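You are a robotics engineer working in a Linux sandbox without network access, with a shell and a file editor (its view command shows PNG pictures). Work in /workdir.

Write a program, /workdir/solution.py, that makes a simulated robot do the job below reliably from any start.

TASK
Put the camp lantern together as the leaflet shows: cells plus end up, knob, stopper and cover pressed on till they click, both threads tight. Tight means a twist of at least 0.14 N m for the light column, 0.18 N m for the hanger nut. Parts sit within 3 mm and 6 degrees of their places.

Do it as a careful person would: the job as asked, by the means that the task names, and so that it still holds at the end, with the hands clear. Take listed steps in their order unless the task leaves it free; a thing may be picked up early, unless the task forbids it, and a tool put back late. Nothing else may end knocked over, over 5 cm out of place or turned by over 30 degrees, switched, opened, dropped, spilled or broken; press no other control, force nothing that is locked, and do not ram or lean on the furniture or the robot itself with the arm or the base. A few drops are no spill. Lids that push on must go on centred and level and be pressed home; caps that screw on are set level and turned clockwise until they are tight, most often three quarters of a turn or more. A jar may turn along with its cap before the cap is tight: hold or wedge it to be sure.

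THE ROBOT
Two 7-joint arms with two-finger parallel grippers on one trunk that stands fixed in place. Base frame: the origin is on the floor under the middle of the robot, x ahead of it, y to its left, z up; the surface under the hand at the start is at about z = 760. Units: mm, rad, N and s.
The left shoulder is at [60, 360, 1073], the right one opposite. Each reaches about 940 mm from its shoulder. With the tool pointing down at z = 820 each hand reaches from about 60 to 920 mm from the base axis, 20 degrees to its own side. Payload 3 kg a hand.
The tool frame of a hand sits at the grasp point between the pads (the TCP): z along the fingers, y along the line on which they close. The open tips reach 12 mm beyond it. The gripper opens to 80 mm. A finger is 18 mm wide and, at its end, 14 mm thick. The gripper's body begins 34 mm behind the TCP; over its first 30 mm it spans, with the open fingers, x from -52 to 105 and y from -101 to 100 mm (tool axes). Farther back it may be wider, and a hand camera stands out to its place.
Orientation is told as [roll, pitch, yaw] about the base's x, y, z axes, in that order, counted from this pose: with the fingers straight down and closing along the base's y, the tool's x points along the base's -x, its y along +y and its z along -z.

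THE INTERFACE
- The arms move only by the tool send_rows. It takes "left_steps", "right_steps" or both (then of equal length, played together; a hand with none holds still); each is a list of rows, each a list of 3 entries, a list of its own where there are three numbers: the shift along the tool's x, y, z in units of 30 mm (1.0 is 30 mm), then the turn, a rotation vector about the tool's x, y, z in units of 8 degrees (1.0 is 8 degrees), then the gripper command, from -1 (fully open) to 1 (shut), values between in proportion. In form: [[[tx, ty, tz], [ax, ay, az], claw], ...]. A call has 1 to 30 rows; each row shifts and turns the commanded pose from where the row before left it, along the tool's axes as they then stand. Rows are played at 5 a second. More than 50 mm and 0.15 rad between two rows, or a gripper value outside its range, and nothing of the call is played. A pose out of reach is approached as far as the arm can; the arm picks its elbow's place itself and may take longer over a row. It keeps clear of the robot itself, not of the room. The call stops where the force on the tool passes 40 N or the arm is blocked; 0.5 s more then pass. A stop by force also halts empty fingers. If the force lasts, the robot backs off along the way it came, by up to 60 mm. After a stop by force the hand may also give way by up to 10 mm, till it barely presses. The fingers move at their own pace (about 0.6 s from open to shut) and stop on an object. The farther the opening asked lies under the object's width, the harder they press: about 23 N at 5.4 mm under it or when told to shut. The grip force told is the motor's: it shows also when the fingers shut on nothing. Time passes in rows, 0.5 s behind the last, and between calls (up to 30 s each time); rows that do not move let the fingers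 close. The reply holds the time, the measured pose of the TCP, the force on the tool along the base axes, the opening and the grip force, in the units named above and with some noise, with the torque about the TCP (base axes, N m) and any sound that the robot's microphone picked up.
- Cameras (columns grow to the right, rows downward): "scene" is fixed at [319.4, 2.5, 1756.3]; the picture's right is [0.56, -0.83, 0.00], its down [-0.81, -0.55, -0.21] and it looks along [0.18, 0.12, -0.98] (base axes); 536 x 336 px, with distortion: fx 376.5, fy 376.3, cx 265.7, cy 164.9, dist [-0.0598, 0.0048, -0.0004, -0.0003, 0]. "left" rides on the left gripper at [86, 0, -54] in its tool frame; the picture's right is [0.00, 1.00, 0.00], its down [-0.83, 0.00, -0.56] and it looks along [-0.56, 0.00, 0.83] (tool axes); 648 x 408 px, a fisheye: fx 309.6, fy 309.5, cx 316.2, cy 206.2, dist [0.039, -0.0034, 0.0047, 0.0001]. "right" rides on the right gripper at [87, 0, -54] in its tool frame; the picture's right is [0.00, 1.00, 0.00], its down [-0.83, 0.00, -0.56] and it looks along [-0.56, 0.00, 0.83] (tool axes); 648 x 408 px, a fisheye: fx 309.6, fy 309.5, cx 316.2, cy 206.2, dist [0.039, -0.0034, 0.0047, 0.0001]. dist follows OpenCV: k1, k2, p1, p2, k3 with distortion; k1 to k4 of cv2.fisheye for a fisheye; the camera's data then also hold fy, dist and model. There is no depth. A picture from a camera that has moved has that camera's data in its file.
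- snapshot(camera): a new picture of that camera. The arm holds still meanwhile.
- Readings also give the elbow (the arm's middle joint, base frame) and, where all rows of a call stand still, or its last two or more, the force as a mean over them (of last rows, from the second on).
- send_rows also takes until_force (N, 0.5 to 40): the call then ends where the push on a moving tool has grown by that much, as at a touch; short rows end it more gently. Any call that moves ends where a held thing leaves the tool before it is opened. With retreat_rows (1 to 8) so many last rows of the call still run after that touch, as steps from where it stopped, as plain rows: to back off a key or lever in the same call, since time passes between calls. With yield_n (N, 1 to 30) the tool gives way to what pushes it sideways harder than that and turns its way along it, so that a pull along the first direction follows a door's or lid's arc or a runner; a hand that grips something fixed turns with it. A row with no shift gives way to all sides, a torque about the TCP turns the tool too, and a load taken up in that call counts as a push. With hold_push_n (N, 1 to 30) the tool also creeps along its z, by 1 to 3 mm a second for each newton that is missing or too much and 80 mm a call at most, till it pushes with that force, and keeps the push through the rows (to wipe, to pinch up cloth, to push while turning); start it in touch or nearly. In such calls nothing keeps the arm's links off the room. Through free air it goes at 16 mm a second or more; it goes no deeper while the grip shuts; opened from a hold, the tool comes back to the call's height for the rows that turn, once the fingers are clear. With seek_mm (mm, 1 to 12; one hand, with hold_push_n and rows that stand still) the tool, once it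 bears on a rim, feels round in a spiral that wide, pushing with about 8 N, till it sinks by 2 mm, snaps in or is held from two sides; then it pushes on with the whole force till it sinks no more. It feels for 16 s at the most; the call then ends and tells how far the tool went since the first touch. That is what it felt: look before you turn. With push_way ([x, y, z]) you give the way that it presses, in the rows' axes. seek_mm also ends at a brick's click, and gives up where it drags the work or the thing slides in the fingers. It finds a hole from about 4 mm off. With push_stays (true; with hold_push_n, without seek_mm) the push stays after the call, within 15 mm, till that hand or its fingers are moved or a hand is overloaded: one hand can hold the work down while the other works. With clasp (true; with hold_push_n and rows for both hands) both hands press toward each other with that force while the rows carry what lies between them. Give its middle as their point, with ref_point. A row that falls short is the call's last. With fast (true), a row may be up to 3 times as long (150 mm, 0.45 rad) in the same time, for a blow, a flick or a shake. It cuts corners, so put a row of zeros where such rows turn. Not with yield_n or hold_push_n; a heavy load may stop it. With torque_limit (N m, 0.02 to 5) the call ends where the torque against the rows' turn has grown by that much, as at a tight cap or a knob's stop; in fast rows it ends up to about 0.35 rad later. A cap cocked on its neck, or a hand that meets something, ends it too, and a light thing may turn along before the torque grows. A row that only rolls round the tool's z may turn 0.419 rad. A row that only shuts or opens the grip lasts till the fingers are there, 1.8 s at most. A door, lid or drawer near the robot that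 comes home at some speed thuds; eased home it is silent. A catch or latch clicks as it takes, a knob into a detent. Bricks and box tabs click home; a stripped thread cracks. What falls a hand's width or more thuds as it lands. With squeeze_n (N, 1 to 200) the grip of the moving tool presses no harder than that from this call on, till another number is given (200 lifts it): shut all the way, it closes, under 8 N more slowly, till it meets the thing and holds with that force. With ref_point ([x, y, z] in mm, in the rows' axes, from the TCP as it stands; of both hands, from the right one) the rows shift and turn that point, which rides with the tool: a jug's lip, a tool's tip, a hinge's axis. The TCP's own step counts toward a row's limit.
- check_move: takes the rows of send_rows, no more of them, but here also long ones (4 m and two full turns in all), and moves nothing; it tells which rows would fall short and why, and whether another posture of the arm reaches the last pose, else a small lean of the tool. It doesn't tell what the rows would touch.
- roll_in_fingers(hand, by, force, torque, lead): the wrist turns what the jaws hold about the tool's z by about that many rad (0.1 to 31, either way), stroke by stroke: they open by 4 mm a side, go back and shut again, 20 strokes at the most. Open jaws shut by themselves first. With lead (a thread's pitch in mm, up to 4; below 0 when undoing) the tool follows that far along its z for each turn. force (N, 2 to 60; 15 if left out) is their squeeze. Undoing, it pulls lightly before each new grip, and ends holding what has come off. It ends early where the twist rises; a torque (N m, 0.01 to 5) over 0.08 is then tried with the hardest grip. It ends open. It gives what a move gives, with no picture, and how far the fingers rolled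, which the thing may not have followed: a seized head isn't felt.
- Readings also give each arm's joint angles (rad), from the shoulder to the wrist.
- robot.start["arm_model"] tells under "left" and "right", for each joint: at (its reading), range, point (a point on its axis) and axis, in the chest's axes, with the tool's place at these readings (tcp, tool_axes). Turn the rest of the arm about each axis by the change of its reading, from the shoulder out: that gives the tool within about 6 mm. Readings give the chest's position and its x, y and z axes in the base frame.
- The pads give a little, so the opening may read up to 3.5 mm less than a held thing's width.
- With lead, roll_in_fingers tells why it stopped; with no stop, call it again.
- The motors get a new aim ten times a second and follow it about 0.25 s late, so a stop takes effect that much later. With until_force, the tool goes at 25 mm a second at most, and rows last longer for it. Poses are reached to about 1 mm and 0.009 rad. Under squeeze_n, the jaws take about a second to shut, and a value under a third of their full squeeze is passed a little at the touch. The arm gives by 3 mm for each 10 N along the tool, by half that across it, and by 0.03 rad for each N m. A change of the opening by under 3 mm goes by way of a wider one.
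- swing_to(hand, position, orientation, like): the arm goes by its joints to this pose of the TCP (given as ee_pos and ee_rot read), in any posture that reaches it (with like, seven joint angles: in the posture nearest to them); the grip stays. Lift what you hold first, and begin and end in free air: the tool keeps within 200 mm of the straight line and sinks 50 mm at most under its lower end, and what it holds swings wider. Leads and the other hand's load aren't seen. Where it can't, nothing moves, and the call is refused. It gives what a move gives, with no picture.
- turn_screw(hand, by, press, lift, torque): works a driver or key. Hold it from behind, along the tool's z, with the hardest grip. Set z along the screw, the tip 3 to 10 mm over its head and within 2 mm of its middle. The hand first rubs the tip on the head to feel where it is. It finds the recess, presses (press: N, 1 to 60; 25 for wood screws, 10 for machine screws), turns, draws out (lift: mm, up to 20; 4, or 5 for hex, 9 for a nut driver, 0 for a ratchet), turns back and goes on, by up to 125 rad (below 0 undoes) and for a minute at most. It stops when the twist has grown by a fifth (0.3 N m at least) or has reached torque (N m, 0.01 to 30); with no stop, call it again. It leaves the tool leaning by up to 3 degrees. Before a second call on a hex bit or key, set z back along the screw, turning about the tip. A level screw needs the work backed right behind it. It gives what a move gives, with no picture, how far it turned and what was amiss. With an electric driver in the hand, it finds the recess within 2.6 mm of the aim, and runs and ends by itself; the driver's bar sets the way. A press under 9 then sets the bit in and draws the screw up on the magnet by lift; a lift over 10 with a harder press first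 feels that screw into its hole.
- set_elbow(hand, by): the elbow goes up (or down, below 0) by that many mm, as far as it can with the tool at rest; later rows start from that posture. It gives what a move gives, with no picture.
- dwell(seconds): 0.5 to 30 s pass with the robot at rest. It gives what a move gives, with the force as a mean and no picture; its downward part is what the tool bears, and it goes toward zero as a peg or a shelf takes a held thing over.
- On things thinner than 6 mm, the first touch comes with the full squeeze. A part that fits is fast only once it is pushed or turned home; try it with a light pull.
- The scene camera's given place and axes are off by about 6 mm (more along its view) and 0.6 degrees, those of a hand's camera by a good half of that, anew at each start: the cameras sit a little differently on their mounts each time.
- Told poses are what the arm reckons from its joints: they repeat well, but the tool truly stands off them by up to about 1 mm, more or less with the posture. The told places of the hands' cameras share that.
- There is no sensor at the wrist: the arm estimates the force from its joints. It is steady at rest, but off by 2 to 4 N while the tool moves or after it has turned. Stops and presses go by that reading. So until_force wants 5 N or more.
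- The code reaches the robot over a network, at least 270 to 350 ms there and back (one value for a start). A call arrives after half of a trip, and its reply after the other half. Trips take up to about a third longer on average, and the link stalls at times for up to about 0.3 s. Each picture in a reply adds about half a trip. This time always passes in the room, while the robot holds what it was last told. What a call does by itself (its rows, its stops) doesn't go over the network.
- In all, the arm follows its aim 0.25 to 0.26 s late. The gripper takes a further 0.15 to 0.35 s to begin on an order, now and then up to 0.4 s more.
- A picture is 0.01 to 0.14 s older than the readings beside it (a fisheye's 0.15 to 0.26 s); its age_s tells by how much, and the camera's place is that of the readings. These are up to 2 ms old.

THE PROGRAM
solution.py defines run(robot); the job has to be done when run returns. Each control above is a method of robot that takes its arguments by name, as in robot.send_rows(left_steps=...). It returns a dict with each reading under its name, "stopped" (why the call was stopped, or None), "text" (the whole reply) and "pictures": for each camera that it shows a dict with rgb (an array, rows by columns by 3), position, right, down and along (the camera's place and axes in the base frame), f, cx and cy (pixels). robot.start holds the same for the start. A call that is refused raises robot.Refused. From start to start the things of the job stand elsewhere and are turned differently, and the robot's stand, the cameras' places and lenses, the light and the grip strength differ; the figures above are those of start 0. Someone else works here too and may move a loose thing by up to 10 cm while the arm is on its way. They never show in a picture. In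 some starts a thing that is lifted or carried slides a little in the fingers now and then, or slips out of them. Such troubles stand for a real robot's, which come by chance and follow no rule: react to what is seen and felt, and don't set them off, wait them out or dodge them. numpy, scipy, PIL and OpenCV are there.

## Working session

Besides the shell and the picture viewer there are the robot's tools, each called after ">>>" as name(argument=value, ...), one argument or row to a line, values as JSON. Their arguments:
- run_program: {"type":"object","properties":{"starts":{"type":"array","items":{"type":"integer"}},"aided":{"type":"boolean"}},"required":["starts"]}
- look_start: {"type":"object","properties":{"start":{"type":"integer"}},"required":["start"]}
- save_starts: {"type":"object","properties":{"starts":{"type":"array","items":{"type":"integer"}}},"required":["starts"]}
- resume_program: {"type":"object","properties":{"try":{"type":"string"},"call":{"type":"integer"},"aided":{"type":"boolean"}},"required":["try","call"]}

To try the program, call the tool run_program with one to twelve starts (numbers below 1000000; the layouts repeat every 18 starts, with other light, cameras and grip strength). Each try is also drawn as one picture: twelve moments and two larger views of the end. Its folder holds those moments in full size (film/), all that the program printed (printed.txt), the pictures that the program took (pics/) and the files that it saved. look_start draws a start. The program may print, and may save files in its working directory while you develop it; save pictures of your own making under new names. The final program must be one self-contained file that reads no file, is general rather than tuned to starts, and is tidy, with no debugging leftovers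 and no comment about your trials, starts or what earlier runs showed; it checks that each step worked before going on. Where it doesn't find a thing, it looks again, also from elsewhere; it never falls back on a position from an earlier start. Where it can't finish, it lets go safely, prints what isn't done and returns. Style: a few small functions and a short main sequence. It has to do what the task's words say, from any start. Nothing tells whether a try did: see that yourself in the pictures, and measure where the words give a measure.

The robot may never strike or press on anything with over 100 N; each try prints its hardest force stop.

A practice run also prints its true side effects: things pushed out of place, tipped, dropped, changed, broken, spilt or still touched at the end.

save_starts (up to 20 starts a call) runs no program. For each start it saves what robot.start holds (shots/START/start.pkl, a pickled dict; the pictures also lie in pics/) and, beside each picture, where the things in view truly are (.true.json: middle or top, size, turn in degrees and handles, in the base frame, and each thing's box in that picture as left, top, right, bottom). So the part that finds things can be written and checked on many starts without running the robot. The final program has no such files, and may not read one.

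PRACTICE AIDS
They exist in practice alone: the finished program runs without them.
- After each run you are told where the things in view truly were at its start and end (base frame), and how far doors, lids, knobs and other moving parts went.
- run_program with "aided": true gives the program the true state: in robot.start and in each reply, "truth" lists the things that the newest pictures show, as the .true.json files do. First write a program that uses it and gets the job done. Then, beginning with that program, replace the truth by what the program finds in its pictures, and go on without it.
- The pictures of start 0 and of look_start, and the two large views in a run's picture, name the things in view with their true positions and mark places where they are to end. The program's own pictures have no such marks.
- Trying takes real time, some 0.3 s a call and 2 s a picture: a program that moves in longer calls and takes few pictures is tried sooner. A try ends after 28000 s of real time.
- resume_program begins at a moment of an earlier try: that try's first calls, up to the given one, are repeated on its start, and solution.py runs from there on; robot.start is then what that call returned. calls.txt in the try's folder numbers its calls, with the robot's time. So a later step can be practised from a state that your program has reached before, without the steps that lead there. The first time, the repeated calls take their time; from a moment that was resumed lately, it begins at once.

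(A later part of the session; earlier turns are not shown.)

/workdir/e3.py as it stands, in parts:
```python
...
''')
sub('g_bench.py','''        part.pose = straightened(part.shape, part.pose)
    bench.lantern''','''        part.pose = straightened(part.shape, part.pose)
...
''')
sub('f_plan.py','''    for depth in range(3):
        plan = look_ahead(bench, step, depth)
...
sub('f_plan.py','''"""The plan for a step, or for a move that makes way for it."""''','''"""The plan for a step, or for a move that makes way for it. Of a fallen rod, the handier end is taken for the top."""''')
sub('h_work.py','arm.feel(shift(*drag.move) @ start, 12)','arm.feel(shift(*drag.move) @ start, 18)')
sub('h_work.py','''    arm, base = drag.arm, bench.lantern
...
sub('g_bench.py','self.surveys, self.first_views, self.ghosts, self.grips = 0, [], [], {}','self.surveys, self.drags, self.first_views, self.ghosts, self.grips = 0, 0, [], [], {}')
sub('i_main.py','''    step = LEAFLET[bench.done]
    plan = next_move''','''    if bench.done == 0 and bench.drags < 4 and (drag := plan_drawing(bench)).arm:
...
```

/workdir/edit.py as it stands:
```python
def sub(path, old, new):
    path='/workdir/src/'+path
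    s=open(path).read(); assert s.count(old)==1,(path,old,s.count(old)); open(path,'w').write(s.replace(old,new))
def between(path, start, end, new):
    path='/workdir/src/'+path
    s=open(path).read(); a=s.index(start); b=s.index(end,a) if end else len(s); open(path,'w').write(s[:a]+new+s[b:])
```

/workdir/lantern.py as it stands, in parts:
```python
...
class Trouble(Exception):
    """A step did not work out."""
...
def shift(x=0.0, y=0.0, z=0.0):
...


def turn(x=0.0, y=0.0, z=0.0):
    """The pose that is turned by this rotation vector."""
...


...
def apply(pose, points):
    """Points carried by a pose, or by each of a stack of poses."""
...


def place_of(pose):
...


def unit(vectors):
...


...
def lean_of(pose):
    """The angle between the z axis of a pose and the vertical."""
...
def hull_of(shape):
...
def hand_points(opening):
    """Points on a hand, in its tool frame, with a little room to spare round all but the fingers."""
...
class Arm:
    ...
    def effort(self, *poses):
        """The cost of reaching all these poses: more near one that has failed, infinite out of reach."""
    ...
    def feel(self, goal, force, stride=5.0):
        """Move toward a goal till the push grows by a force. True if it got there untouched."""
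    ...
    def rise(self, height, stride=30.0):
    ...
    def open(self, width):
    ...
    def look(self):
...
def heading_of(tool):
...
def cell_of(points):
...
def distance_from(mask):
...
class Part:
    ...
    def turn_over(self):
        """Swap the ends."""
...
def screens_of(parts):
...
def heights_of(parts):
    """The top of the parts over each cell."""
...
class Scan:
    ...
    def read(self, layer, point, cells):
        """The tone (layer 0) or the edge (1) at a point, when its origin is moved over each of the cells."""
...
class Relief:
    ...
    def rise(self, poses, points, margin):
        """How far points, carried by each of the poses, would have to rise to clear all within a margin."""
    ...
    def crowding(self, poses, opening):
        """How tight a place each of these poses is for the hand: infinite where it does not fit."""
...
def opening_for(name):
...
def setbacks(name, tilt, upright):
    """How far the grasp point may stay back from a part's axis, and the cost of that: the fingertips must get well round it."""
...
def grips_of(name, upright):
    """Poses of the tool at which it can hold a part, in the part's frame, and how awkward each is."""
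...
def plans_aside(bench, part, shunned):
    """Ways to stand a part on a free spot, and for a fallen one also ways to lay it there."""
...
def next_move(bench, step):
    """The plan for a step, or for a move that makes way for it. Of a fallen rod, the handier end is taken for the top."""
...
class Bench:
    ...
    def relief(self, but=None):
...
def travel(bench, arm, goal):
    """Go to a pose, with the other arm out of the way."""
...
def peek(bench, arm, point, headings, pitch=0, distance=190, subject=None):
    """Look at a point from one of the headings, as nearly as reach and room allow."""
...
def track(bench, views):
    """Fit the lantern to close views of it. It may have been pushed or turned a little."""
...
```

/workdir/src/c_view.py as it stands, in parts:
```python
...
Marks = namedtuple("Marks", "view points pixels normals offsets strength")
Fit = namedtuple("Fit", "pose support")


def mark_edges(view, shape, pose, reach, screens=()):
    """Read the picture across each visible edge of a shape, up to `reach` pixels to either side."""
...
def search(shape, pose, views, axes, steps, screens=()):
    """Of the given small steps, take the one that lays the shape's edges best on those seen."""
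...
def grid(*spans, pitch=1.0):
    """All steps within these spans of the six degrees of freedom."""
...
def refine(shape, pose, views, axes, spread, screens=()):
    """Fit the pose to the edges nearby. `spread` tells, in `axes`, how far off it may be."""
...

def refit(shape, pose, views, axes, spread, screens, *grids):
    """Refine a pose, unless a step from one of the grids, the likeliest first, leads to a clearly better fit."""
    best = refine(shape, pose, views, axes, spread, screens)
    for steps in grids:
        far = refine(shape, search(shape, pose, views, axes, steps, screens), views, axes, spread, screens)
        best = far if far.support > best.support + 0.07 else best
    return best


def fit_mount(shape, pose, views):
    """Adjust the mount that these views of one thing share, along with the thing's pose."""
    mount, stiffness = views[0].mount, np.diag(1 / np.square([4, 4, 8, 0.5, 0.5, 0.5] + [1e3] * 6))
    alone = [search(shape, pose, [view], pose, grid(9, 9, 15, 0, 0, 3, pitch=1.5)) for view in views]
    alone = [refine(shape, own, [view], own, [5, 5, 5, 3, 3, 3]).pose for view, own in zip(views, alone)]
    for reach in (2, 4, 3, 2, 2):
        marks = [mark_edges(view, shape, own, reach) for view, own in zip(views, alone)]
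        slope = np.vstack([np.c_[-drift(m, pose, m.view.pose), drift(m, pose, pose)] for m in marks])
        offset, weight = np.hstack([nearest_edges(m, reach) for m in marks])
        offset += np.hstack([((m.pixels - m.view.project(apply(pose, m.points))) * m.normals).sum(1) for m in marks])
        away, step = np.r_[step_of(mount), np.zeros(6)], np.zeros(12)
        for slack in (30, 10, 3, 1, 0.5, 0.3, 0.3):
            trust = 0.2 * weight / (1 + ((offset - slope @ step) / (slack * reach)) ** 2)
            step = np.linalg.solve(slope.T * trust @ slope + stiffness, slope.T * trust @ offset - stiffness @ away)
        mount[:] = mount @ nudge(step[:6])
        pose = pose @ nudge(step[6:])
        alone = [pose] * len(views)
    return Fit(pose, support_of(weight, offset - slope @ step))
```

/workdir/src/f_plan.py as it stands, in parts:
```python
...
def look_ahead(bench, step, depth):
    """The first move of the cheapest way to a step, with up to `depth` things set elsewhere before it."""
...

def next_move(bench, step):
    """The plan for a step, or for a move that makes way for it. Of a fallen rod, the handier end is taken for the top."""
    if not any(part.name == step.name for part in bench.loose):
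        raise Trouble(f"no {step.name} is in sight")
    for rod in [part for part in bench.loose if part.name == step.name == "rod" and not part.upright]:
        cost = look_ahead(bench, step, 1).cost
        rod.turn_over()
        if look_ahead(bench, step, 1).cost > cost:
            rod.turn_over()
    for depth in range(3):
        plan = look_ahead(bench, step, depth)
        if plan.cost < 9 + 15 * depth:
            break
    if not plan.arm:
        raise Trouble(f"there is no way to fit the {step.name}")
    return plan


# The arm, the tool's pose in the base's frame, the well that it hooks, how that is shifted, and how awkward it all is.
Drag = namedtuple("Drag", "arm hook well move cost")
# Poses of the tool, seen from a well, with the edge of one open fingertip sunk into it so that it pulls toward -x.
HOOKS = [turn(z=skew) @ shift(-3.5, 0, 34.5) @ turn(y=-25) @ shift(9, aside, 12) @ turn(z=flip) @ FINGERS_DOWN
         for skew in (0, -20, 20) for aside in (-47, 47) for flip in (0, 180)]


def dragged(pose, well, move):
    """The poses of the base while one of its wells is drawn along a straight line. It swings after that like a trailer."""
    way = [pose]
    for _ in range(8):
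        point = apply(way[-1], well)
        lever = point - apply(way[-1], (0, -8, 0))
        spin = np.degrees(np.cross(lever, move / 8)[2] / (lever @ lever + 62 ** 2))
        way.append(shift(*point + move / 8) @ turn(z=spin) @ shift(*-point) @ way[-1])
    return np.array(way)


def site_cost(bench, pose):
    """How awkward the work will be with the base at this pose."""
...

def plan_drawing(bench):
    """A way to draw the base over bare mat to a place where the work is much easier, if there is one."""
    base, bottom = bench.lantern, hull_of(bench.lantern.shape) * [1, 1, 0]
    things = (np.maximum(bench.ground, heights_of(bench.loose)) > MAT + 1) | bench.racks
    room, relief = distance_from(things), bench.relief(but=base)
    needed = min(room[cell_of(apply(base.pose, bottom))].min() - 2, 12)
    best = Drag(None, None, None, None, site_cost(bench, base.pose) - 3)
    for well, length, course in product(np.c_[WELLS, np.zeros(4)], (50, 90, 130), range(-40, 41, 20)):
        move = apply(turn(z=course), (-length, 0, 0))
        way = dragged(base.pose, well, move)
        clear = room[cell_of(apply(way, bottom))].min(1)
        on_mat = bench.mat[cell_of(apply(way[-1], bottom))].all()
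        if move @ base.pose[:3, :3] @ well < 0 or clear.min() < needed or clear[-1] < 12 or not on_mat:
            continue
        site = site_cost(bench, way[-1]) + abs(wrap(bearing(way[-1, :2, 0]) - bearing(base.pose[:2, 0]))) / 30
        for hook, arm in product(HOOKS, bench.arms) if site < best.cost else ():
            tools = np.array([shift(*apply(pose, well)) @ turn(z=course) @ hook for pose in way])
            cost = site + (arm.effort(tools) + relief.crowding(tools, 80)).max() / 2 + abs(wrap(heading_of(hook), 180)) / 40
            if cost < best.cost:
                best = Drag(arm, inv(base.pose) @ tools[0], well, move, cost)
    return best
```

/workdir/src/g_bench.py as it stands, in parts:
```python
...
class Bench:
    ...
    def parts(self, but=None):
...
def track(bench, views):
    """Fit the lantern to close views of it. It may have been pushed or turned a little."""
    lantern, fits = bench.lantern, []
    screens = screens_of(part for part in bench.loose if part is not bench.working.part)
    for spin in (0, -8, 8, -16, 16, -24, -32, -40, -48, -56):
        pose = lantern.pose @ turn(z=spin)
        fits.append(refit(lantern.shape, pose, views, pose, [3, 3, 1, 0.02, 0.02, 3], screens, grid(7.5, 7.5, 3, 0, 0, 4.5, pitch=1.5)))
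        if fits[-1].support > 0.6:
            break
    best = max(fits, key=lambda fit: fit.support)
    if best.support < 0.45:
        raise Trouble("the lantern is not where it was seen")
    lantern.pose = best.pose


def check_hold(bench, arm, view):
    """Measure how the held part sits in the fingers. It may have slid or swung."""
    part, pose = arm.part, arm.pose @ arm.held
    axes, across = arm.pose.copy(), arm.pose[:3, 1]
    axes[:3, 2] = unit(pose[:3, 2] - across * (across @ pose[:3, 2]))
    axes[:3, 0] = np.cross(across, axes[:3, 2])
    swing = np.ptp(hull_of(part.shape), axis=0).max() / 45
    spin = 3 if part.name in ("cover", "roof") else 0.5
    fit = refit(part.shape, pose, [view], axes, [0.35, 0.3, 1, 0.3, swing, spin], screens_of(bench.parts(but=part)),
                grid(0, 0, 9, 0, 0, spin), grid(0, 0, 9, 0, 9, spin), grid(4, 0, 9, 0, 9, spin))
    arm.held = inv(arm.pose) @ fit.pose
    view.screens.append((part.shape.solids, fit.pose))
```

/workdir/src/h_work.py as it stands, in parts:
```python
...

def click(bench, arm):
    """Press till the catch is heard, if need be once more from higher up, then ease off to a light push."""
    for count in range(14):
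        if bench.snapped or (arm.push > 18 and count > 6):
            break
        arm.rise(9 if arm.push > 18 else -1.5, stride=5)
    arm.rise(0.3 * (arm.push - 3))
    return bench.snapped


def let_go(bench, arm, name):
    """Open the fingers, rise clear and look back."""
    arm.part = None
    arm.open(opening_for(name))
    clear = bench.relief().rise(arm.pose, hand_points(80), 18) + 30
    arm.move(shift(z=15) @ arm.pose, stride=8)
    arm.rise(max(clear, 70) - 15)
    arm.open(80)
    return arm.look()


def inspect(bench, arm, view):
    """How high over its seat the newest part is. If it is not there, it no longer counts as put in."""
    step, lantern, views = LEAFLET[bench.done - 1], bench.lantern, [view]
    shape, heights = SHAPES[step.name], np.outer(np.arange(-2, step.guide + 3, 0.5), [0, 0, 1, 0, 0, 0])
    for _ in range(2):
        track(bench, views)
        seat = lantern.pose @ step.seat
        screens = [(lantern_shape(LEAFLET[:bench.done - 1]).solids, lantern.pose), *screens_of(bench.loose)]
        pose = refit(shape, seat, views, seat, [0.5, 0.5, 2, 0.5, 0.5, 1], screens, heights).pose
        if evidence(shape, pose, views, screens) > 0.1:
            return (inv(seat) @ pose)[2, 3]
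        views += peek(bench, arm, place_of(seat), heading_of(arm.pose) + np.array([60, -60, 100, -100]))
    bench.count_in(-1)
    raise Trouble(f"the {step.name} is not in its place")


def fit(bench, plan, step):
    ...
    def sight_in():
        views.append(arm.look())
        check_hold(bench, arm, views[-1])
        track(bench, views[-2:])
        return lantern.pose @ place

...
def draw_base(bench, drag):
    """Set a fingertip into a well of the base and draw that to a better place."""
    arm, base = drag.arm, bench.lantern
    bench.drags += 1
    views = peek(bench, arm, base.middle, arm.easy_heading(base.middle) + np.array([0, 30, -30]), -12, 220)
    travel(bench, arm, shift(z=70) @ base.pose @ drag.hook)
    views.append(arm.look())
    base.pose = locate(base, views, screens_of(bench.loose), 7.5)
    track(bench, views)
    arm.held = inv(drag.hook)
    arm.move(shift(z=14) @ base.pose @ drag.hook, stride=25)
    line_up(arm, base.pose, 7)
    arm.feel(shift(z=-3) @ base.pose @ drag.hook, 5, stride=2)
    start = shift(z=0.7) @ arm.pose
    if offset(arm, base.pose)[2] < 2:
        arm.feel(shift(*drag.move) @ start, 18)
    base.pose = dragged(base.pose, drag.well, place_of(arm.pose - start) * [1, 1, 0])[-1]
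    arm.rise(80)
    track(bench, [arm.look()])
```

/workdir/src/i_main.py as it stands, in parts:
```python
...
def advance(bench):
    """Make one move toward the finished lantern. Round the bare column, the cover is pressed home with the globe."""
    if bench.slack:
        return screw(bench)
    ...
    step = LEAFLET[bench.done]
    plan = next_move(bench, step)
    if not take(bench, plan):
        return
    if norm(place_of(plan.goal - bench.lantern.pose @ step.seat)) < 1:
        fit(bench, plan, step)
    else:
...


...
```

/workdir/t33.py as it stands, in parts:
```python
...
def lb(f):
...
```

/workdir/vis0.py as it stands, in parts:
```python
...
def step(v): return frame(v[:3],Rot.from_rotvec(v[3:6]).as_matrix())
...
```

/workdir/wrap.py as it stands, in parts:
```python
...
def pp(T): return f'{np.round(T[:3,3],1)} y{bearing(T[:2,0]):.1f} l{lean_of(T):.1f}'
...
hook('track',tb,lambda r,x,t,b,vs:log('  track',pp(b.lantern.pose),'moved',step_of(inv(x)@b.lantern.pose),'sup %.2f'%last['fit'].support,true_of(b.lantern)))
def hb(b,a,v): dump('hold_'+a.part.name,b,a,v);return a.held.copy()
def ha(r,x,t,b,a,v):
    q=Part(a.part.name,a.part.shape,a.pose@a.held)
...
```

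```bash
cd /workdir && python3 - <<'E'
from edit import *
between('c_view.py','def refit(','def fit_mount','''def refit(shape, pose, views, axes, spread, screens, *leaps):
    """Refine a pose, unless a leap leads to a clearly better fit."""
    fits = [refine(shape, search(shape, leap.start, views, axes, leap.steps, screens), views, axes, spread, screens) for leap in leaps]
    fits = [fit._replace(support=fit.support - leap.handicap) for fit, leap in zip(fits, leaps)]
    return max([refine(shape, pose, views, axes, spread, screens), *fits], key=lambda fit: fit.support)


''')
sub('c_view.py','''Fit = namedtuple("Fit", "pose support")
''','''Fit = namedtuple("Fit", "pose support")
# A pose, the steps to search from it, and how much better a fit must be that is found so.
Leap = namedtuple("Leap", "start steps handicap", defaults=[0.07])
''')
sub('c_view.py','''    fits = [refine(shape, search(shape, leap.start, views, axes, leap.steps, screens), views, axes, spread, screens) for leap in leaps]
    fits = [fit._replace(support=fit.support - leap.handicap) for fit, leap in zip(fits, leaps)]
    return max([refine(shape, pose, views, axes, spread, screens), *fits], key=lambda fit: fit.support)
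''','''    starts = [pose] + [search(shape, leap.start, views, axes, leap.steps, screens) for leap in leaps]
    fits = [refine(shape, start, views, axes, spread, screens) for start in starts]
    return fits[np.argmax(np.subtract([fit.support for fit in fits], [0] + [leap.handicap for leap in leaps]))]
''')
sub('g_bench.py','''        fits.append(refit(lantern.shape, pose, views, pose, [3, 3, 1, 0.02, 0.02, 3], screens, grid(7.5, 7.5, 3, 0, 0, 4.5, pitch=1.5)))
''','''        leap = Leap(pose, grid(7.5, 7.5, 3, 0, 0, 4.5, pitch=1.5))
        fits.append(refit(lantern.shape, pose, views, pose, [3, 3, 1, 0.02, 0.02, 3], screens, leap))
''')
sub('h_work.py','screens, heights).pose','screens, Leap(seat, heights)).pose')
between('g_bench.py','def check_hold','    arm.held = inv(arm.pose) @ fit.pose','''def check_hold(bench, arm, view, knocked=False):
    """Measure how the held part sits in the fingers. It may have slid down, and a long one may have swung,
    above all if it has knocked on something."""
    part, pose = arm.part, arm.pose @ arm.held
    axes, across = arm.pose.copy(), arm.pose[:3, 1]
    axes[:3, 2] = unit(pose[:3, 2] - across * (across @ pose[:3, 2]))
    axes[:3, 0] = np.cross(across, axes[:3, 2])
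    size = np.ptp(hull_of(part.shape), axis=0).max()
    spin = 3 if part.name in ("cover", "roof") else 0.5
    leaps = [Leap(shift(z=-sag) @ pose, grid(0, 0, 4, 0, 0, spin), 0.12) for sag in (0, 7, 14) if sag < size / 4]
    leaps += [Leap(pose, grid(aside, 0, 9, 0, 9, spin), 0.07 if knocked else 0.2) for aside in (0, 4) if size > 30]
    fit = refit(part.shape, pose, [view], axes, [0.35, 0.3, 1, 0.3, size / 45, spin], screens_of(bench.parts(but=part)), *leaps)
''')
sub('h_work.py','check_hold(bench, arm, views[-1])','check_hold(bench, arm, views[-1], knocked=len(views) > 2)')
E
sed -i 's/^def hb(b,a,v):/def hb(b,a,v,**k):/; s/^def ha(r,x,t,b,a,v):/def ha(r,x,t,b,a,v,**k):/' wrap.py; ./build.sh
export OMP_NUM_THREADS=1 OPENBLAS_NUM_THREADS=1; sed -i 's/    if tilt>100 and name==.nut.: continue/    if tilt>100 and name=="nut" or name in ("stopper","knob") and tilt>2 and t0<1: continue/' t43.py; time (python3 t43.py 'runs/05[25]_*' all > o1.txt 2>&1 & python3 t43.py 'runs/056_*' all > o2.txt 2>&1; wait); cat o1.txt o2.txt | sort -k3,3 -s | cut -c1-170
```

```text
{'knob': (0, 23), 'stopper': (0, 30), 'cell': (2, 99), 'cover': (0, 20), 'column': (0, 21), 'globe': (0, 21), 'rod': (0, 88), 'roof': (0, 16), 'nut': (1, 16)}
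{'knob': (0, 44), 'column': (0, 46), 'stopper': (0, 39), 'cell': (3, 190), 'cover': (0, 42), 'globe': (0, 43), 'rod': (10, 181), 'roof': (0, 35), 'nut': (2, 33)}
055_start93 293 cell before [ 0.3 -0.1 -0.4] 0 after [-10.   -0.2  -3.9] 10 true tilt 1 sup 0.64 (logged [-5.7 -0.7 -2.9] )
055_start99 366 cell before [ 0.9  0.4 -3.6] 90 after [ 1.1  0.  -3.4] 90 true tilt 54 sup 0.28 (logged [-5.   0.1 -3.5] )
055_start99 404 cell before [ 0.7 -1.3 -1.2] 0 after [ 0.8 -0.8 -1. ] 0 true tilt 4 sup 0.79 (logged [ 0.8 -0.8 -1. ] )
056_start100 230 cell before [2.3 5.1 0.2] 0 after [2.2 4.9 0.6] 1 true tilt 7 sup 0.50 (logged [2.2 4.9 0.6] )
056_start100 236 cell before [2.2 4.7 0.4] 0 after [2.1 4.9 0.4] 0 true tilt 6 sup 0.44 (logged [ 0.7  0.6 -0.2] )
052_start66 589 nut before [ 0.8 -0.3  4.2] 0 after [ 0.8 -0.2  4. ] 0 true tilt 2 sup 0.57 (logged [ 0.8 -0.2  4. ] )
055_start97 800 nut before [ 2.1 -1.1  3.6] 1 after [ 2.  -1.   3.4] 1 true tilt 1 sup 0.59 (logged [ 2.  -1.1  3.4] )
056_start105 681 nut before [-0.4  1.3  2.1] 0 after [-0.5  1.2  2.1] 0 true tilt 3 sup 0.58 (logged [-0.5  1.2  2.1] )
055_start86 755 rod before [2.3 2.2 0.5] 0 after [2.4 1.9 0.8] 0 true tilt 3 sup 0.74 (logged [2.4 2.  0.7] )
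055_start86 761 rod before [2.6 1.9 0.9] 0 after [2.4 2.  0.7] 0 true tilt 7 sup 0.69 (logged [2.4 2.  0.7] )
055_start86 770 rod before [2.1 2.1 0.3] 0 after [ 2.2  2.2 -0.4] 1 true tilt 8 sup 0.74 (logged [ 2.2  2.2 -0.4] )
055_start86 778 rod before [1.6 2.5 0.2] 0 after [1.6 2.5 0.3] 0 true tilt 7 sup 0.77 (logged [1.6 2.5 0.3] )
055_start86 784 rod before [ 2.   1.4 -0. ] 0 after [ 1.8  1.7 -0.1] 0 true tilt 7 sup 0.62 (logged [ 1.8  1.7 -0.1] )
055_start86 793 rod before [ 1.5  2.  -0.8] 0 after [ 1.7  1.8 -0.5] 0 true tilt 6 sup 0.75 (logged [ 1.7  1.8 -0.5] )
055_start86 800 rod before [ 2.1  2.1 -0.2] 0 after [ 2.1  2.2 -0.1] 0 true tilt 7 sup 0.78 (logged [ 2.   2.2 -0.1] )
055_start86 806 rod before [1.8 2.3 0.2] 0 after [1.8 2.5 0.3] 1 true tilt 7 sup 0.81 (logged [0.7 1.1 0.4] )
055_start89 716 rod before [-1.4 -5.   0.1] 0 after [-0.8 -5.1 -0.2] 1 true tilt 2 sup 0.59 (logged [-0.8 -5.1 -0.2] )
055_start89 722 rod before [-1.  -5.4 -0.5] 0 after [-0.9 -5.5 -0.8] 0 true tilt 2 sup 0.60 (logged [-0.2 -1.1  0.9] )
real	1m9.389s
user	1m36.488s
sys	0m5.498s
```

```bash
cd /workdir; ls runs/056_start115/*.pkl | tail -12; cat > t49.py <<'E'
from t33 import *
b=lb(sys.argv[1]);step=LEAFLET[b.done]
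for p in b.loose:
    if p.name==step.name:
        print(pp(p.pose),'lantern',pp(b.lantern.pose))
        grips,costs=grips_of(p.name,p.upright);tools=p.pose@grips;ok=abs(tools[:,2,1])<.3
        cr=b.relief(but=p).crowding(tools,opening_for(p.name))
        for g,c,t,x in zip(grips[ok],costs[ok],tools[ok],cr[ok]):
            if lean_of(t@FINGERS_DOWN)<MOST_LEAN: print('   tilt %.0f lean %.0f cost %.1f crowd %.1f rise %.1f'%(lean_of(g@FINGERS_DOWN),lean_of(t@FINGERS_DOWN),c,x,b.relief(but=p).rise(t,hand_points(opening_for(p.name)),2)),t[:3,3],[float('%.1f'%a.effort(t)) for a in b.arms]) if np.isfinite(x) or len(sys.argv)>2 else 0
        print([(pp(q.goal),round(q.cost,1)) for q in plans_aside(b,p,[place_of(b.lantern.pose)])])
try: r=L.next_move(b,step);print(r.part.name,pp(r.goal),r.cost)
except Trouble as e: print(e)
E
python3 t49.py $(ls runs/056_start115/*stock.pkl | tail -1)
```

```text
runs/056_start115/d0166_stock.pkl
runs/056_start115/d0172_measure_column.pkl
runs/056_start115/d0180_hold_column.pkl
runs/056_start115/d0188_measure_column.pkl
runs/056_start115/d0188_plan.pkl
runs/056_start115/d0194_measure_stopper.pkl
runs/056_start115/d0223_stock.pkl
runs/056_start115/d0230_measure_stopper.pkl
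runs/056_start115/d0259_stock.pkl
runs/056_start115/d0266_measure_stopper.pkl
runs/056_start115/d0297_stock.pkl
runs/056_start115/d0304_measure_stopper.pkl
[610.1 247.5 787.2] yaw 16.9 lean 179.0 lantern [601.2 107.3 766. ] yaw -172.1 lean 0.0
[]
there is no way to fit the stopper
```

```bash
cd /workdir && python3 t49.py $(ls runs/056_start115/*stock.pkl | tail -1) all; python3 - <<'E'
from t33 import *
for t in (120,135,150,180): print(t,setbacks('stopper',t,False))
g,c=grips_of('stopper',False);print(sorted({(round(float(lean_of(x@FINGERS_DOWN))),round(float(x[2,3]),1)) for x in g}))
E
```

```text
[610.1 247.5 787.2] yaw 16.9 lean 179.0 lantern [601.2 107.3 766. ] yaw -172.1 lean 0.0
   tilt 135 lean 45 cost 0.3 crowd inf rise 76.5 [613.2 248.1 769.2] [0.1, inf]
   tilt 135 lean 44 cost 0.3 crowd inf rise 81.7 [611.2 244.4 769.2] [inf, 2.1]
   tilt 135 lean 45 cost 0.3 crowd inf rise 76.4 [607.4 246.4 769.1] [0.0, 1.1]
   tilt 135 lean 46 cost 0.3 crowd inf rise 47.6 [609.4 250.1 769.1] [0.0, inf]
   tilt 135 lean 45 cost 0.7 crowd inf rise 72.5 [617.  249.3 773.2] [0.2, inf]
   tilt 135 lean 44 cost 0.7 crowd inf rise 77.7 [612.3 240.6 773.3] [inf, 1.9]
   tilt 135 lean 45 cost 0.7 crowd inf rise 72.4 [603.6 245.3 773.1] [0.0, 1.1]
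   tilt 135 lean 46 cost 0.7 crowd inf rise 43.7 [608.2 254.  773. ] [0.0, inf]
   tilt 135 lean 45 cost 2.5 crowd inf rise 70.5 [618.9 249.9 775.2] [0.2, inf]
   tilt 135 lean 44 cost 2.5 crowd inf rise 75.6 [612.9 238.7 775.3] [inf, 1.8]
   tilt 135 lean 45 cost 2.5 crowd inf rise 70.5 [601.6 244.7 775.1] [0.0, 1.1]
   tilt 135 lean 46 cost 2.5 crowd inf rise 41.7 [607.6 255.9 775. ] [0.0, inf]
   tilt 135 lean 45 cost 4.3 crowd inf rise 68.4 [620.7 250.5 777.2] [0.2, inf]
   tilt 135 lean 44 cost 4.3 crowd inf rise 73.6 [613.4 236.8 777.3] [inf, 1.7]
   tilt 135 lean 45 cost 4.3 crowd inf rise 65.1 [599.7 244.1 777.1] [0.0, 1.1]
   tilt 135 lean 46 cost 4.3 crowd inf rise 48.7 [607.  257.9 777. ] [0.0, inf]
   tilt 135 lean 45 cost 0.3 crowd inf rise 76.4 [607.4 246.4 769.1] [0.1, 1.1]
   tilt 135 lean 46 cost 0.3 crowd inf rise 39.2 [609.4 250.1 769.1] [inf, inf]
   tilt 135 lean 45 cost 0.3 crowd inf rise 76.5 [613.2 248.1 769.2] [0.1, inf]
   tilt 135 lean 44 cost 0.3 crowd inf rise 49.2 [611.2 244.4 769.2] [0.0, inf]
   tilt 135 lean 45 cost 0.7 crowd inf rise 72.4 [603.6 245.3 773.1] [0.1, 1.1]
   tilt 135 lean 46 cost 0.7 crowd inf rise 35.3 [608.2 254.  773. ] [inf, inf]
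   tilt 135 lean 45 cost 0.7 crowd inf rise 72.5 [617.  249.3 773.2] [0.2, inf]
   tilt 135 lean 44 cost 0.7 crowd inf rise 45.2 [612.3 240.6 773.3] [0.0, inf]
   tilt 135 lean 45 cost 2.5 crowd inf rise 70.5 [601.6 244.7 775.1] [0.1, 1.1]
   tilt 135 lean 46 cost 2.5 crowd inf rise 33.3 [607.6 255.9 775. ] [inf, inf]
   tilt 135 lean 45 cost 2.5 crowd inf rise 70.5 [618.9 249.9 775.2] [0.2, inf]
   tilt 135 lean 44 cost 2.5 crowd inf rise 36.9 [612.9 238.7 775.3] [0.0, inf]
   tilt 135 lean 45 cost 4.3 crowd inf rise 65.1 [599.7 244.1 777.1] [0.1, 1.1]
   tilt 135 lean 46 cost 4.3 crowd inf rise 48.7 [607.  257.9 777. ] [inf, inf]
   tilt 135 lean 45 cost 4.3 crowd inf rise 68.4 [620.7 250.5 777.2] [0.2, inf]
   tilt 135 lean 44 cost 4.3 crowd inf rise 34.8 [613.4 236.8 777.3] [0.0, inf]
   tilt 150 lean 30 cost 0.3 crowd inf rise 76.1 [612.2 247.8 769.6] [0.1, inf]
   tilt 150 lean 29 cost 0.3 crowd inf rise 50.1 [610.9 245.4 769.6] [inf, 2.7]
   tilt 150 lean 30 cost 0.3 crowd inf rise 76.0 [608.4 246.7 769.6] [0.0, 1.1]
   tilt 150 lean 31 cost 0.3 crowd inf rise 25.0 [609.7 249.1 769.5] [0.0, inf]
   tilt 150 lean 30 cost 0.9 crowd inf rise 69.2 [615.9 249.1 776.5] [0.1, inf]
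   tilt 150 lean 29 cost 0.9 crowd inf rise 43.1 [612.  241.6 776.6] [inf, 2.5]
   tilt 150 lean 30 cost 0.9 crowd inf rise 66.7 [604.5 245.6 776.5] [0.0, 1.1]
   tilt 150 lean 31 cost 0.9 crowd inf rise 18.1 [608.5 253.  776.4] [0.0, inf]
   tilt 150 lean 30 cost 2.7 crowd inf rise 65.6 [617.8 249.7 780. ] [0.1, inf]
   tilt 150 lean 29 cost 2.7 crowd inf rise 39.6 [612.5 239.8 780.1] [inf, 2.4]
   tilt 150 lean 30 cost 2.7 crowd inf rise 63.2 [602.6 245.1 779.9] [0.0, 1.1]
   tilt 150 lean 31 cost 2.7 crowd inf rise 14.7 [607.9 255.  779.8] [0.0, inf]
   tilt 150 lean 30 cost 0.3 crowd inf rise 76.0 [608.4 246.7 769.6] [0.1, 1.1]
   tilt 150 lean 31 cost 0.3 crowd inf rise 25.0 [609.7 249.1 769.5] [inf, inf]
   tilt 150 lean 30 cost 0.3 crowd inf rise 76.1 [612.2 247.8 769.6] [0.0, inf]
   tilt 150 lean 29 cost 0.3 crowd inf rise 45.5 [610.9 245.4 769.6] [0.0, inf]
   tilt 150 lean 30 cost 0.9 crowd inf rise 66.7 [604.5 245.6 776.5] [0.1, 1.1]
   tilt 150 lean 31 cost 0.9 crowd inf rise 18.1 [608.5 253.  776.4] [inf, inf]
   tilt 150 lean 30 cost 0.9 crowd inf rise 69.2 [615.9 249.1 776.5] [0.0, inf]
   tilt 150 lean 29 cost 0.9 crowd inf rise 34.1 [612.  241.6 776.6] [0.0, inf]
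   tilt 150 lean 30 cost 2.7 crowd inf rise 63.2 [602.6 245.1 779.9] [0.1, 1.1]
   tilt 150 lean 31 cost 2.7 crowd inf rise 14.7 [607.9 255.  779.8] [inf, inf]
   tilt 150 lean 30 cost 2.7 crowd inf rise 65.6 [617.8 249.7 780. ] [0.0, inf]
   tilt 150 lean 29 cost 2.7 crowd inf rise 30.6 [612.5 239.8 780.1] [0.0, inf]
   tilt 180 lean 1 cost 0.0 crowd inf rise 76.4 [610.3 247.2 766.2] [0.1, inf]
   tilt 180 lean 1 cost 0.0 crowd inf rise 33.5 [610.3 247.2 766.2] [inf, inf]
   tilt 180 lean 1 cost 0.0 crowd inf rise 76.4 [610.3 247.2 766.2] [0.0, inf]
   tilt 180 lean 1 cost 0.0 crowd inf rise 33.5 [610.3 247.2 766.2] [0.0, inf]
   tilt 135 lean 45 cost 0.6 crowd inf rise 69.5 [613.1 248.2 776.2] [0.1, inf]
   tilt 135 lean 44 cost 0.6 crowd inf rise 74.7 [611.1 244.5 776.2] [inf, 1.9]
   tilt 135 lean 45 cost 0.6 crowd inf rise 69.4 [607.4 246.5 776.1] [0.0, 1.1]
   tilt 135 lean 46 cost 0.6 crowd inf rise 40.6 [609.4 250.2 776.1] [0.0, inf]
   tilt 135 lean 45 cost 1.0 crowd inf rise 65.5 [616.9 249.4 780.2] [0.2, inf]
   tilt 135 lean 44 cost 1.0 crowd inf rise 70.7 [612.2 240.7 780.3] [inf, 1.8]
   tilt 135 lean 45 cost 1.0 crowd inf rise 65.5 [603.5 245.4 780.1] [0.0, 1.1]
   tilt 135 lean 46 cost 1.0 crowd inf rise 36.7 [608.2 254.1 780. ] [0.0, inf]
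   tilt 135 lean 45 cost 2.8 crowd inf rise 63.5 [618.8 250.  782.2] [0.2, inf]
   tilt 135 lean 44 cost 2.8 crowd inf rise 68.6 [612.8 238.8 782.3] [inf, 1.7]
   tilt 135 lean 45 cost 2.8 crowd inf rise 63.5 [601.6 244.8 782.1] [0.0, 1.1]
   tilt 135 lean 46 cost 2.8 crowd inf rise 34.7 [607.6 256.  782. ] [0.0, inf]
   tilt 135 lean 45 cost 4.6 crowd inf rise 61.4 [620.7 250.6 784.2] [0.2, inf]
   tilt 135 lean 44 cost 4.6 crowd inf rise 66.6 [613.4 236.9 784.3] [inf, 1.6]
   tilt 135 lean 45 cost 4.6 crowd inf rise 58.1 [599.6 244.2 784.1] [0.0, 1.1]
   tilt 135 lean 46 cost 4.6 crowd inf rise 41.7 [607. 258. 784.] [0.0, inf]
   tilt 135 lean 45 cost 0.6 crowd inf rise 69.4 [607.4 246.5 776.1] [0.1, 1.1]
   tilt 135 lean 46 cost 0.6 crowd inf rise 32.2 [609.4 250.2 776.1] [inf, inf]
   tilt 135 lean 45 cost 0.6 crowd inf rise 69.5 [613.1 248.2 776.2] [0.1, inf]
   tilt 135 lean 44 cost 0.6 crowd inf rise 42.2 [611.1 244.5 776.2] [0.0, inf]
   tilt 135 lean 45 cost 1.0 crowd inf rise 65.5 [603.5 245.4 780.1] [0.1, 1.1]
   tilt 135 lean 46 cost 1.0 crowd inf rise 28.3 [608.2 254.1 780. ] [inf, inf]
   tilt 135 lean 45 cost 1.0 crowd inf rise 65.5 [616.9 249.4 780.2] [0.2, inf]
   tilt 135 lean 44 cost 1.0 crowd inf rise 38.2 [612.2 240.7 780.3] [0.0, inf]
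   tilt 135 lean 45 cost 2.8 crowd inf rise 63.5 [601.6 244.8 782.1] [0.1, 1.1]
   tilt 135 lean 46 cost 2.8 crowd inf rise 26.3 [607.6 256.  782. ] [inf, inf]
   tilt 135 lean 45 cost 2.8 crowd inf rise 63.5 [618.8 250.  782.2] [0.2, inf]
   tilt 135 lean 44 cost 2.8 crowd inf rise 29.9 [612.8 238.8 782.3] [0.0, inf]
   tilt 135 lean 45 cost 4.6 crowd inf rise 58.1 [599.6 244.2 784.1] [0.1, 1.1]
   tilt 135 lean 46 cost 4.6 crowd inf rise 41.7 [607. 258. 784.] [inf, inf]
   tilt 135 lean 45 cost 4.6 crowd inf rise 61.4 [620.7 250.6 784.2] [0.2, inf]
   tilt 135 lean 44 cost 4.6 crowd inf rise 27.8 [613.4 236.9 784.3] [0.0, inf]
   tilt 150 lean 30 cost 0.5 crowd inf rise 69.1 [612.1 247.9 776.6] [0.1, inf]
   tilt 150 lean 29 cost 0.5 crowd inf rise 43.1 [610.8 245.5 776.6] [inf, 2.6]
   tilt 150 lean 30 cost 0.5 crowd inf rise 69.0 [608.4 246.8 776.6] [0.0, 1.1]
   tilt 150 lean 31 cost 0.5 crowd inf rise 18.0 [609.7 249.2 776.5] [0.0, inf]
   tilt 150 lean 30 cost 1.1 crowd inf rise 62.0 [615.9 249.2 783.5] [0.1, inf]
   tilt 150 lean 29 cost 1.1 crowd inf rise 36.1 [611.9 241.7 783.6] [inf, 2.4]
   tilt 150 lean 30 cost 1.1 crowd inf rise 59.7 [604.5 245.7 783.5] [0.0, 1.1]
   tilt 150 lean 31 cost 1.1 crowd inf rise 11.1 [608.4 253.1 783.4] [0.0, inf]
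   tilt 150 lean 30 cost 3.0 crowd inf rise 58.6 [617.8 249.8 787. ] [0.1, inf]
   tilt 150 lean 29 cost 3.0 crowd inf rise 32.6 [612.4 239.9 787.1] [inf, 2.3]
   tilt 150 lean 30 cost 3.0 crowd inf rise 56.2 [602.5 245.2 786.9] [0.0, 1.1]
   tilt 150 lean 31 cost 3.0 crowd inf rise 7.7 [607.8 255.1 786.8] [0.0, inf]
   tilt 150 lean 30 cost 0.5 crowd inf rise 69.0 [608.4 246.8 776.6] [0.1, 1.1]
   tilt 150 lean 31 cost 0.5 crowd inf rise 18.0 [609.7 249.2 776.5] [inf, inf]
   tilt 150 lean 30 cost 0.5 crowd inf rise 69.1 [612.1 247.9 776.6] [0.0, inf]
   tilt 150 lean 29 cost 0.5 crowd inf rise 38.5 [610.8 245.5 776.6] [0.0, inf]
   tilt 150 lean 30 cost 1.1 crowd inf rise 59.7 [604.5 245.7 783.5] [0.1, 1.1]
   tilt 150 lean 31 cost 1.1 crowd inf rise 11.1 [608.4 253.1 783.4] [inf, inf]
   tilt 150 lean 30 cost 1.1 crowd inf rise 62.0 [615.9 249.2 783.5] [0.0, inf]
   tilt 150 lean 29 cost 1.1 crowd inf rise 27.1 [611.9 241.7 783.6] [0.0, inf]
   tilt 150 lean 30 cost 3.0 crowd inf rise 56.2 [602.5 245.2 786.9] [0.1, 1.1]
   tilt 150 lean 31 cost 3.0 crowd inf rise 7.7 [607.8 255.1 786.8] [inf, inf]
   tilt 150 lean 30 cost 3.0 crowd inf rise 58.6 [617.8 249.8 787. ] [0.0, inf]
   tilt 150 lean 29 cost 3.0 crowd inf rise 23.6 [612.4 239.9 787.1] [0.0, inf]
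   tilt 180 lean 1 cost 0.2 crowd inf rise 69.4 [610.3 247.3 773.2] [0.1, inf]
   tilt 180 lean 1 cost 0.2 crowd inf rise 26.5 [610.3 247.3 773.2] [inf, inf]
   tilt 180 lean 1 cost 0.2 crowd inf rise 69.4 [610.3 247.3 773.2] [0.0, inf]
   tilt 180 lean 1 cost 0.2 crowd inf rise 26.5 [610.3 247.3 773.2] [0.0, inf]
[]
there is no way to fit the stopper
120 [(np.float64(3.4552160159935372), np.float64(0.24680114399953837)), (np.float64(8.074018169510543), np.float64(0.5767155835364673)), (np.float64(10.383419246269046), np.float64(2.341672803304932)), (np.float64(12.692820323027549), np.float64(4.1066300230733965))]
135 [(np.float64(4.229437251522858), np.float64(0.3021026608230613)), (np.float64(9.886291501015238), np.float64(0.7061636786439456)), (np.float64(12.714718625761428), np.float64(2.5081941875543876)), (np.float64(15.543145750507618), np.float64(4.3102246964648305))]
150 [(np.float64(3.9348674296336696), np.float64(0.28106195925954786)), (np.float64(11.934867429633671), np.float64(0.8524905306881194)), (np.float64(15.934867429633671), np.float64(2.738204816402405))]
180 [(0, 0.0)]
[(30, 17.4), (30, 24.3), (30, 24.4), (30, 27.8), (30, 31.3), (30, 34.8), (40, 17.3), (40, 22.1), (40, 24.3), (40, 24.4), (40, 26.8), (40, 29.1), (40, 31.4), (40, 33.8), (48, 16.8), (48, 20.4), (48, 22.2), (48, 23.8), (48, 24.0), (48, 27.4), (48, 29.2), (48, 31.0), (60, 15.7), (60, 18.0), (60, 19.2), (60, 20.3), (60, 22.7), (60, 25.0), (60, 26.2), (60, 27.3), (75, 14.5), (75, 15.6), (75, 16.1), (75, 16.7), (75, 21.5), (75, 22.6), (75, 23.1), (75, 23.7), (90, 14.0), (90, 21.0), (105, 11.3), (105, 11.9), (105, 12.4), (105, 13.5), (105, 18.3), (105, 18.9), (105, 19.4), (105, 20.5), (120, 7.7), (120, 8.8), (120, 10.0), (120, 12.3), (120, 14.7), (120, 15.8), (120, 17.0), (120, 19.3), (135, 3.0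), (135, 5.0), (135, 7.0), (135, 10.0), (135, 11.0), (135, 12.0), (135, 14.0), (135, 18.0), (150, 0.2), (150, 3.7), (150, 7.2), (150, 10.6), (150, 10.7), (150, 17.6), (180, 14.0), (180, 21.0)]
```

```bash
cd /workdir && python3 - <<'E'
from edit import *
between('f_plan.py','def next_move','# The arm, the tool\'s pose in the base','''def next_move(bench, step, most_depth=3):
    """The plan for a step, or for a move that makes way for it. Of a fallen rod, the handier end is taken for the top."""
    if not any(part.name == step.name for part in bench.loose):
        raise Trouble(f"no {step.name} is in sight")
    for rod in [part for part in bench.loose if part.name == step.name == "rod" and not part.upright]:
        cost = look_ahead(bench, step, 1).cost
        rod.turn_over()
        if look_ahead(bench, step, 1).cost > cost:
            rod.turn_over()
    for depth, good_enough in enumerate((9, 24, 80, 80)[:most_depth + 1]):
        plan = look_ahead(bench, step, depth)
        if plan.arm and plan.cost < good_enough:
            break
    return plan


''')
between('f_plan.py','# The arm, the tool\'s pose in the base','# Poses of the tool, seen from a well','''# The arm, the tool's pose in the base's frame, the point of the base that it moves, by how much, and how awkward it all is.
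Drag = namedtuple("Drag", "arm hook point move cost")
''')
sub('f_plan.py','''def dragged(pose, well, move):''','''# The walls of the base that can be pushed, facing +x, and poses of the tool with both fingertips a small gap before them.
WALLS = [turn(z=spin) @ shift(46, 0, 26) for spin in (0, 90, 180)] + [turn(z=270) @ shift(78, 0, 17)]
PUSH_GAP, PUSH_OPENING = 5, 45
PROPS = np.array([shift(PUSH_GAP) @ turn(y=lean) @ shift(9.2, 0, 12) @ turn(z=flip) @ FINGERS_DOWN
                  for lean in (12, 24, 30, 34, 38, 45) for flip in (0, 180)])


def dragged(pose, well, move):''')
sub('f_plan.py','''         for skew in (0, -20, 20) for aside in (-47, 47) for flip in (0, 180)]


# The walls''','''         for skew in (0, -20, 20) for aside in (-47, 47) for flip in (0, 180)]
# The walls''')
between('f_plan.py','def plan_drawing','        site = site_cost(bench, way[-1])','''def room_along(bench, parts, way):
    """How far the base stays from these parts and the other things at each pose of a way. Off the mat it has no room."""
    things = (np.maximum(bench.ground, heights_of(parts)) > MAT + 1) | bench.racks
    bottom = cell_of(apply(way, hull_of(SHAPES["base"]) * [1, 1, 0]))
    room = distance_from(things)[bottom].min(1)
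    room[-1] *= bench.mat[bottom][-1].all()
    return room


def plan_drawing(bench):
    """A way to draw the base over bare mat to a place where the work is much easier, if there is one."""
    base, relief = bench.lantern, bench.relief(but=bench.lantern)
    best = Drag(None, None, None, None, site_cost(bench, base.pose) - 3)
    for well, length, course in product(np.c_[WELLS, np.zeros(4)], (50, 90, 130), range(-40, 41, 20)):
        move = apply(turn(z=course), (-length, 0, 0))
        way = dragged(base.pose, well, move)
        room = room_along(bench, bench.loose, way)
        if move @ base.pose[:3, :3] @ well < 0 or room.min() < min(room[0] - 2, 12) or room[-1] < 12:
            continue
''')
s=open('/workdir/src/f_plan.py').read().rstrip('\n')+'''


def plan_pushing(bench, step):
    """A way to push the lantern over bare mat, clear of a part for a step that has fallen too near it."""
    lantern, start, best = bench.lantern, bench.lantern.pose, Drag(None, None, None, None, np.inf)
    others = [part for part in bench.loose if part.name != step.name or part.upright]
    before, around = bench.relief(), bench.relief(but=lantern)
    for wall, length in product(WALLS, (40, 65, 100)):
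        move = -length * (start @ wall)[:3, 0]
        way = np.array([shift(*share * move) @ start for share in np.linspace(0, 1, 9)])
        room, tools = room_along(bench, others, way), way[:, None] @ wall @ PROPS
        tight = np.max([before.crowding(tools[0], PUSH_OPENING), *(around.crowding(row, PUSH_OPENING) for row in tools)], 0)
        costs = np.array([tight + arm.effort(*tools) for arm in bench.arms]) / 2 + length / 30
        if room.min() < min(room[0] - 2, 6) or room[-1] < 4 or costs.min() >= best.cost:
            continue
        lantern.pose = way[-1]
        plan = next_move(bench, step, 2)
        lantern.pose = start
        cost = costs.min() + plan.cost + site_cost(bench, way[-1]) / 2
        if plan.arm and cost < best.cost:
            side, prop = np.unravel_index(costs.argmin(), costs.shape)
            best = Drag(bench.arms[side], wall @ PROPS[prop], place_of(wall), move, cost)
    if not best.arm:
        raise Trouble(f"there is no way to fit the {step.name}")
    return best


'''
open('/workdir/src/f_plan.py','w').write(s)
sub('h_work.py','drag.well','drag.point')
s=open('/workdir/src/h_work.py').read().rstrip('\n')+'''


def push_lantern(bench, push):
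    """Set both fingertips before a wall of the base and push the lantern along."""
    arm, lantern = push.arm, bench.lantern
    views = peek(bench, arm, lantern.middle, heading_of(lantern.pose @ push.hook) + np.array([0, 30, -30]), -12, 260)
    travel(bench, arm, shift(z=70) @ lantern.pose @ push.hook)
    track(bench, views + [arm.look()])
    tool = lantern.pose @ push.hook
    arm.open(PUSH_OPENING)
    if not arm.feel(tool, 9) and arm.pose[2, 3] > tool[2, 3] + 3:
        arm.failed.append(tool)
        raise Trouble("the hand met something on its way to the base")
    arm.feel(shift(*push.move + PUSH_GAP * unit(push.move)) @ tool, 20)
    arm.move(shift(*-PUSH_GAP * unit(push.move)) @ arm.pose)
    lantern.pose = shift(*place_of(arm.pose - tool) * [1, 1, 0]) @ lantern.pose
    arm.rise(70)
    arm.open(80)
    track(bench, [arm.look()])


'''
open('/workdir/src/h_work.py','w').write(s)
sub('i_main.py','''    plan = next_move(bench, step)
''','''    plan = next_move(bench, step)
    if not plan.arm:
        return push_lantern(bench, plan_pushing(bench, step))
''')
between('h_work.py','def click','def let_go','''def click(bench, arm):
    """Press till the catch is heard, then ease off to a light push. If it does not take, try again from higher up."""
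    for _ in range(3):
        for _ in range(8):
            if not bench.snapped and arm.push < 18:
                arm.rise(-1.5, stride=5)
        arm.rise(0.3 * max(arm.push - 3, -1))
        for _ in range(3):
            if bench.snapped:
                return True
            arm.rise(1.5, stride=5)
    return bench.snapped


''')
E
git diff --no-index src_bak6/h_work.py src/h_work.py | sed -n 1,60p; grep -h "click " runs/05[256]_*/log.txt | awk '{print $4, int($6/2)*2}' | sort | uniq -c
```

```text
      5 False 10
      1 False 12
      1 False 2
      4 False 8
      1 True -2
     29 True 0
     67 True 2
     24 True 4
      1 True 6bash: git: command not found
```

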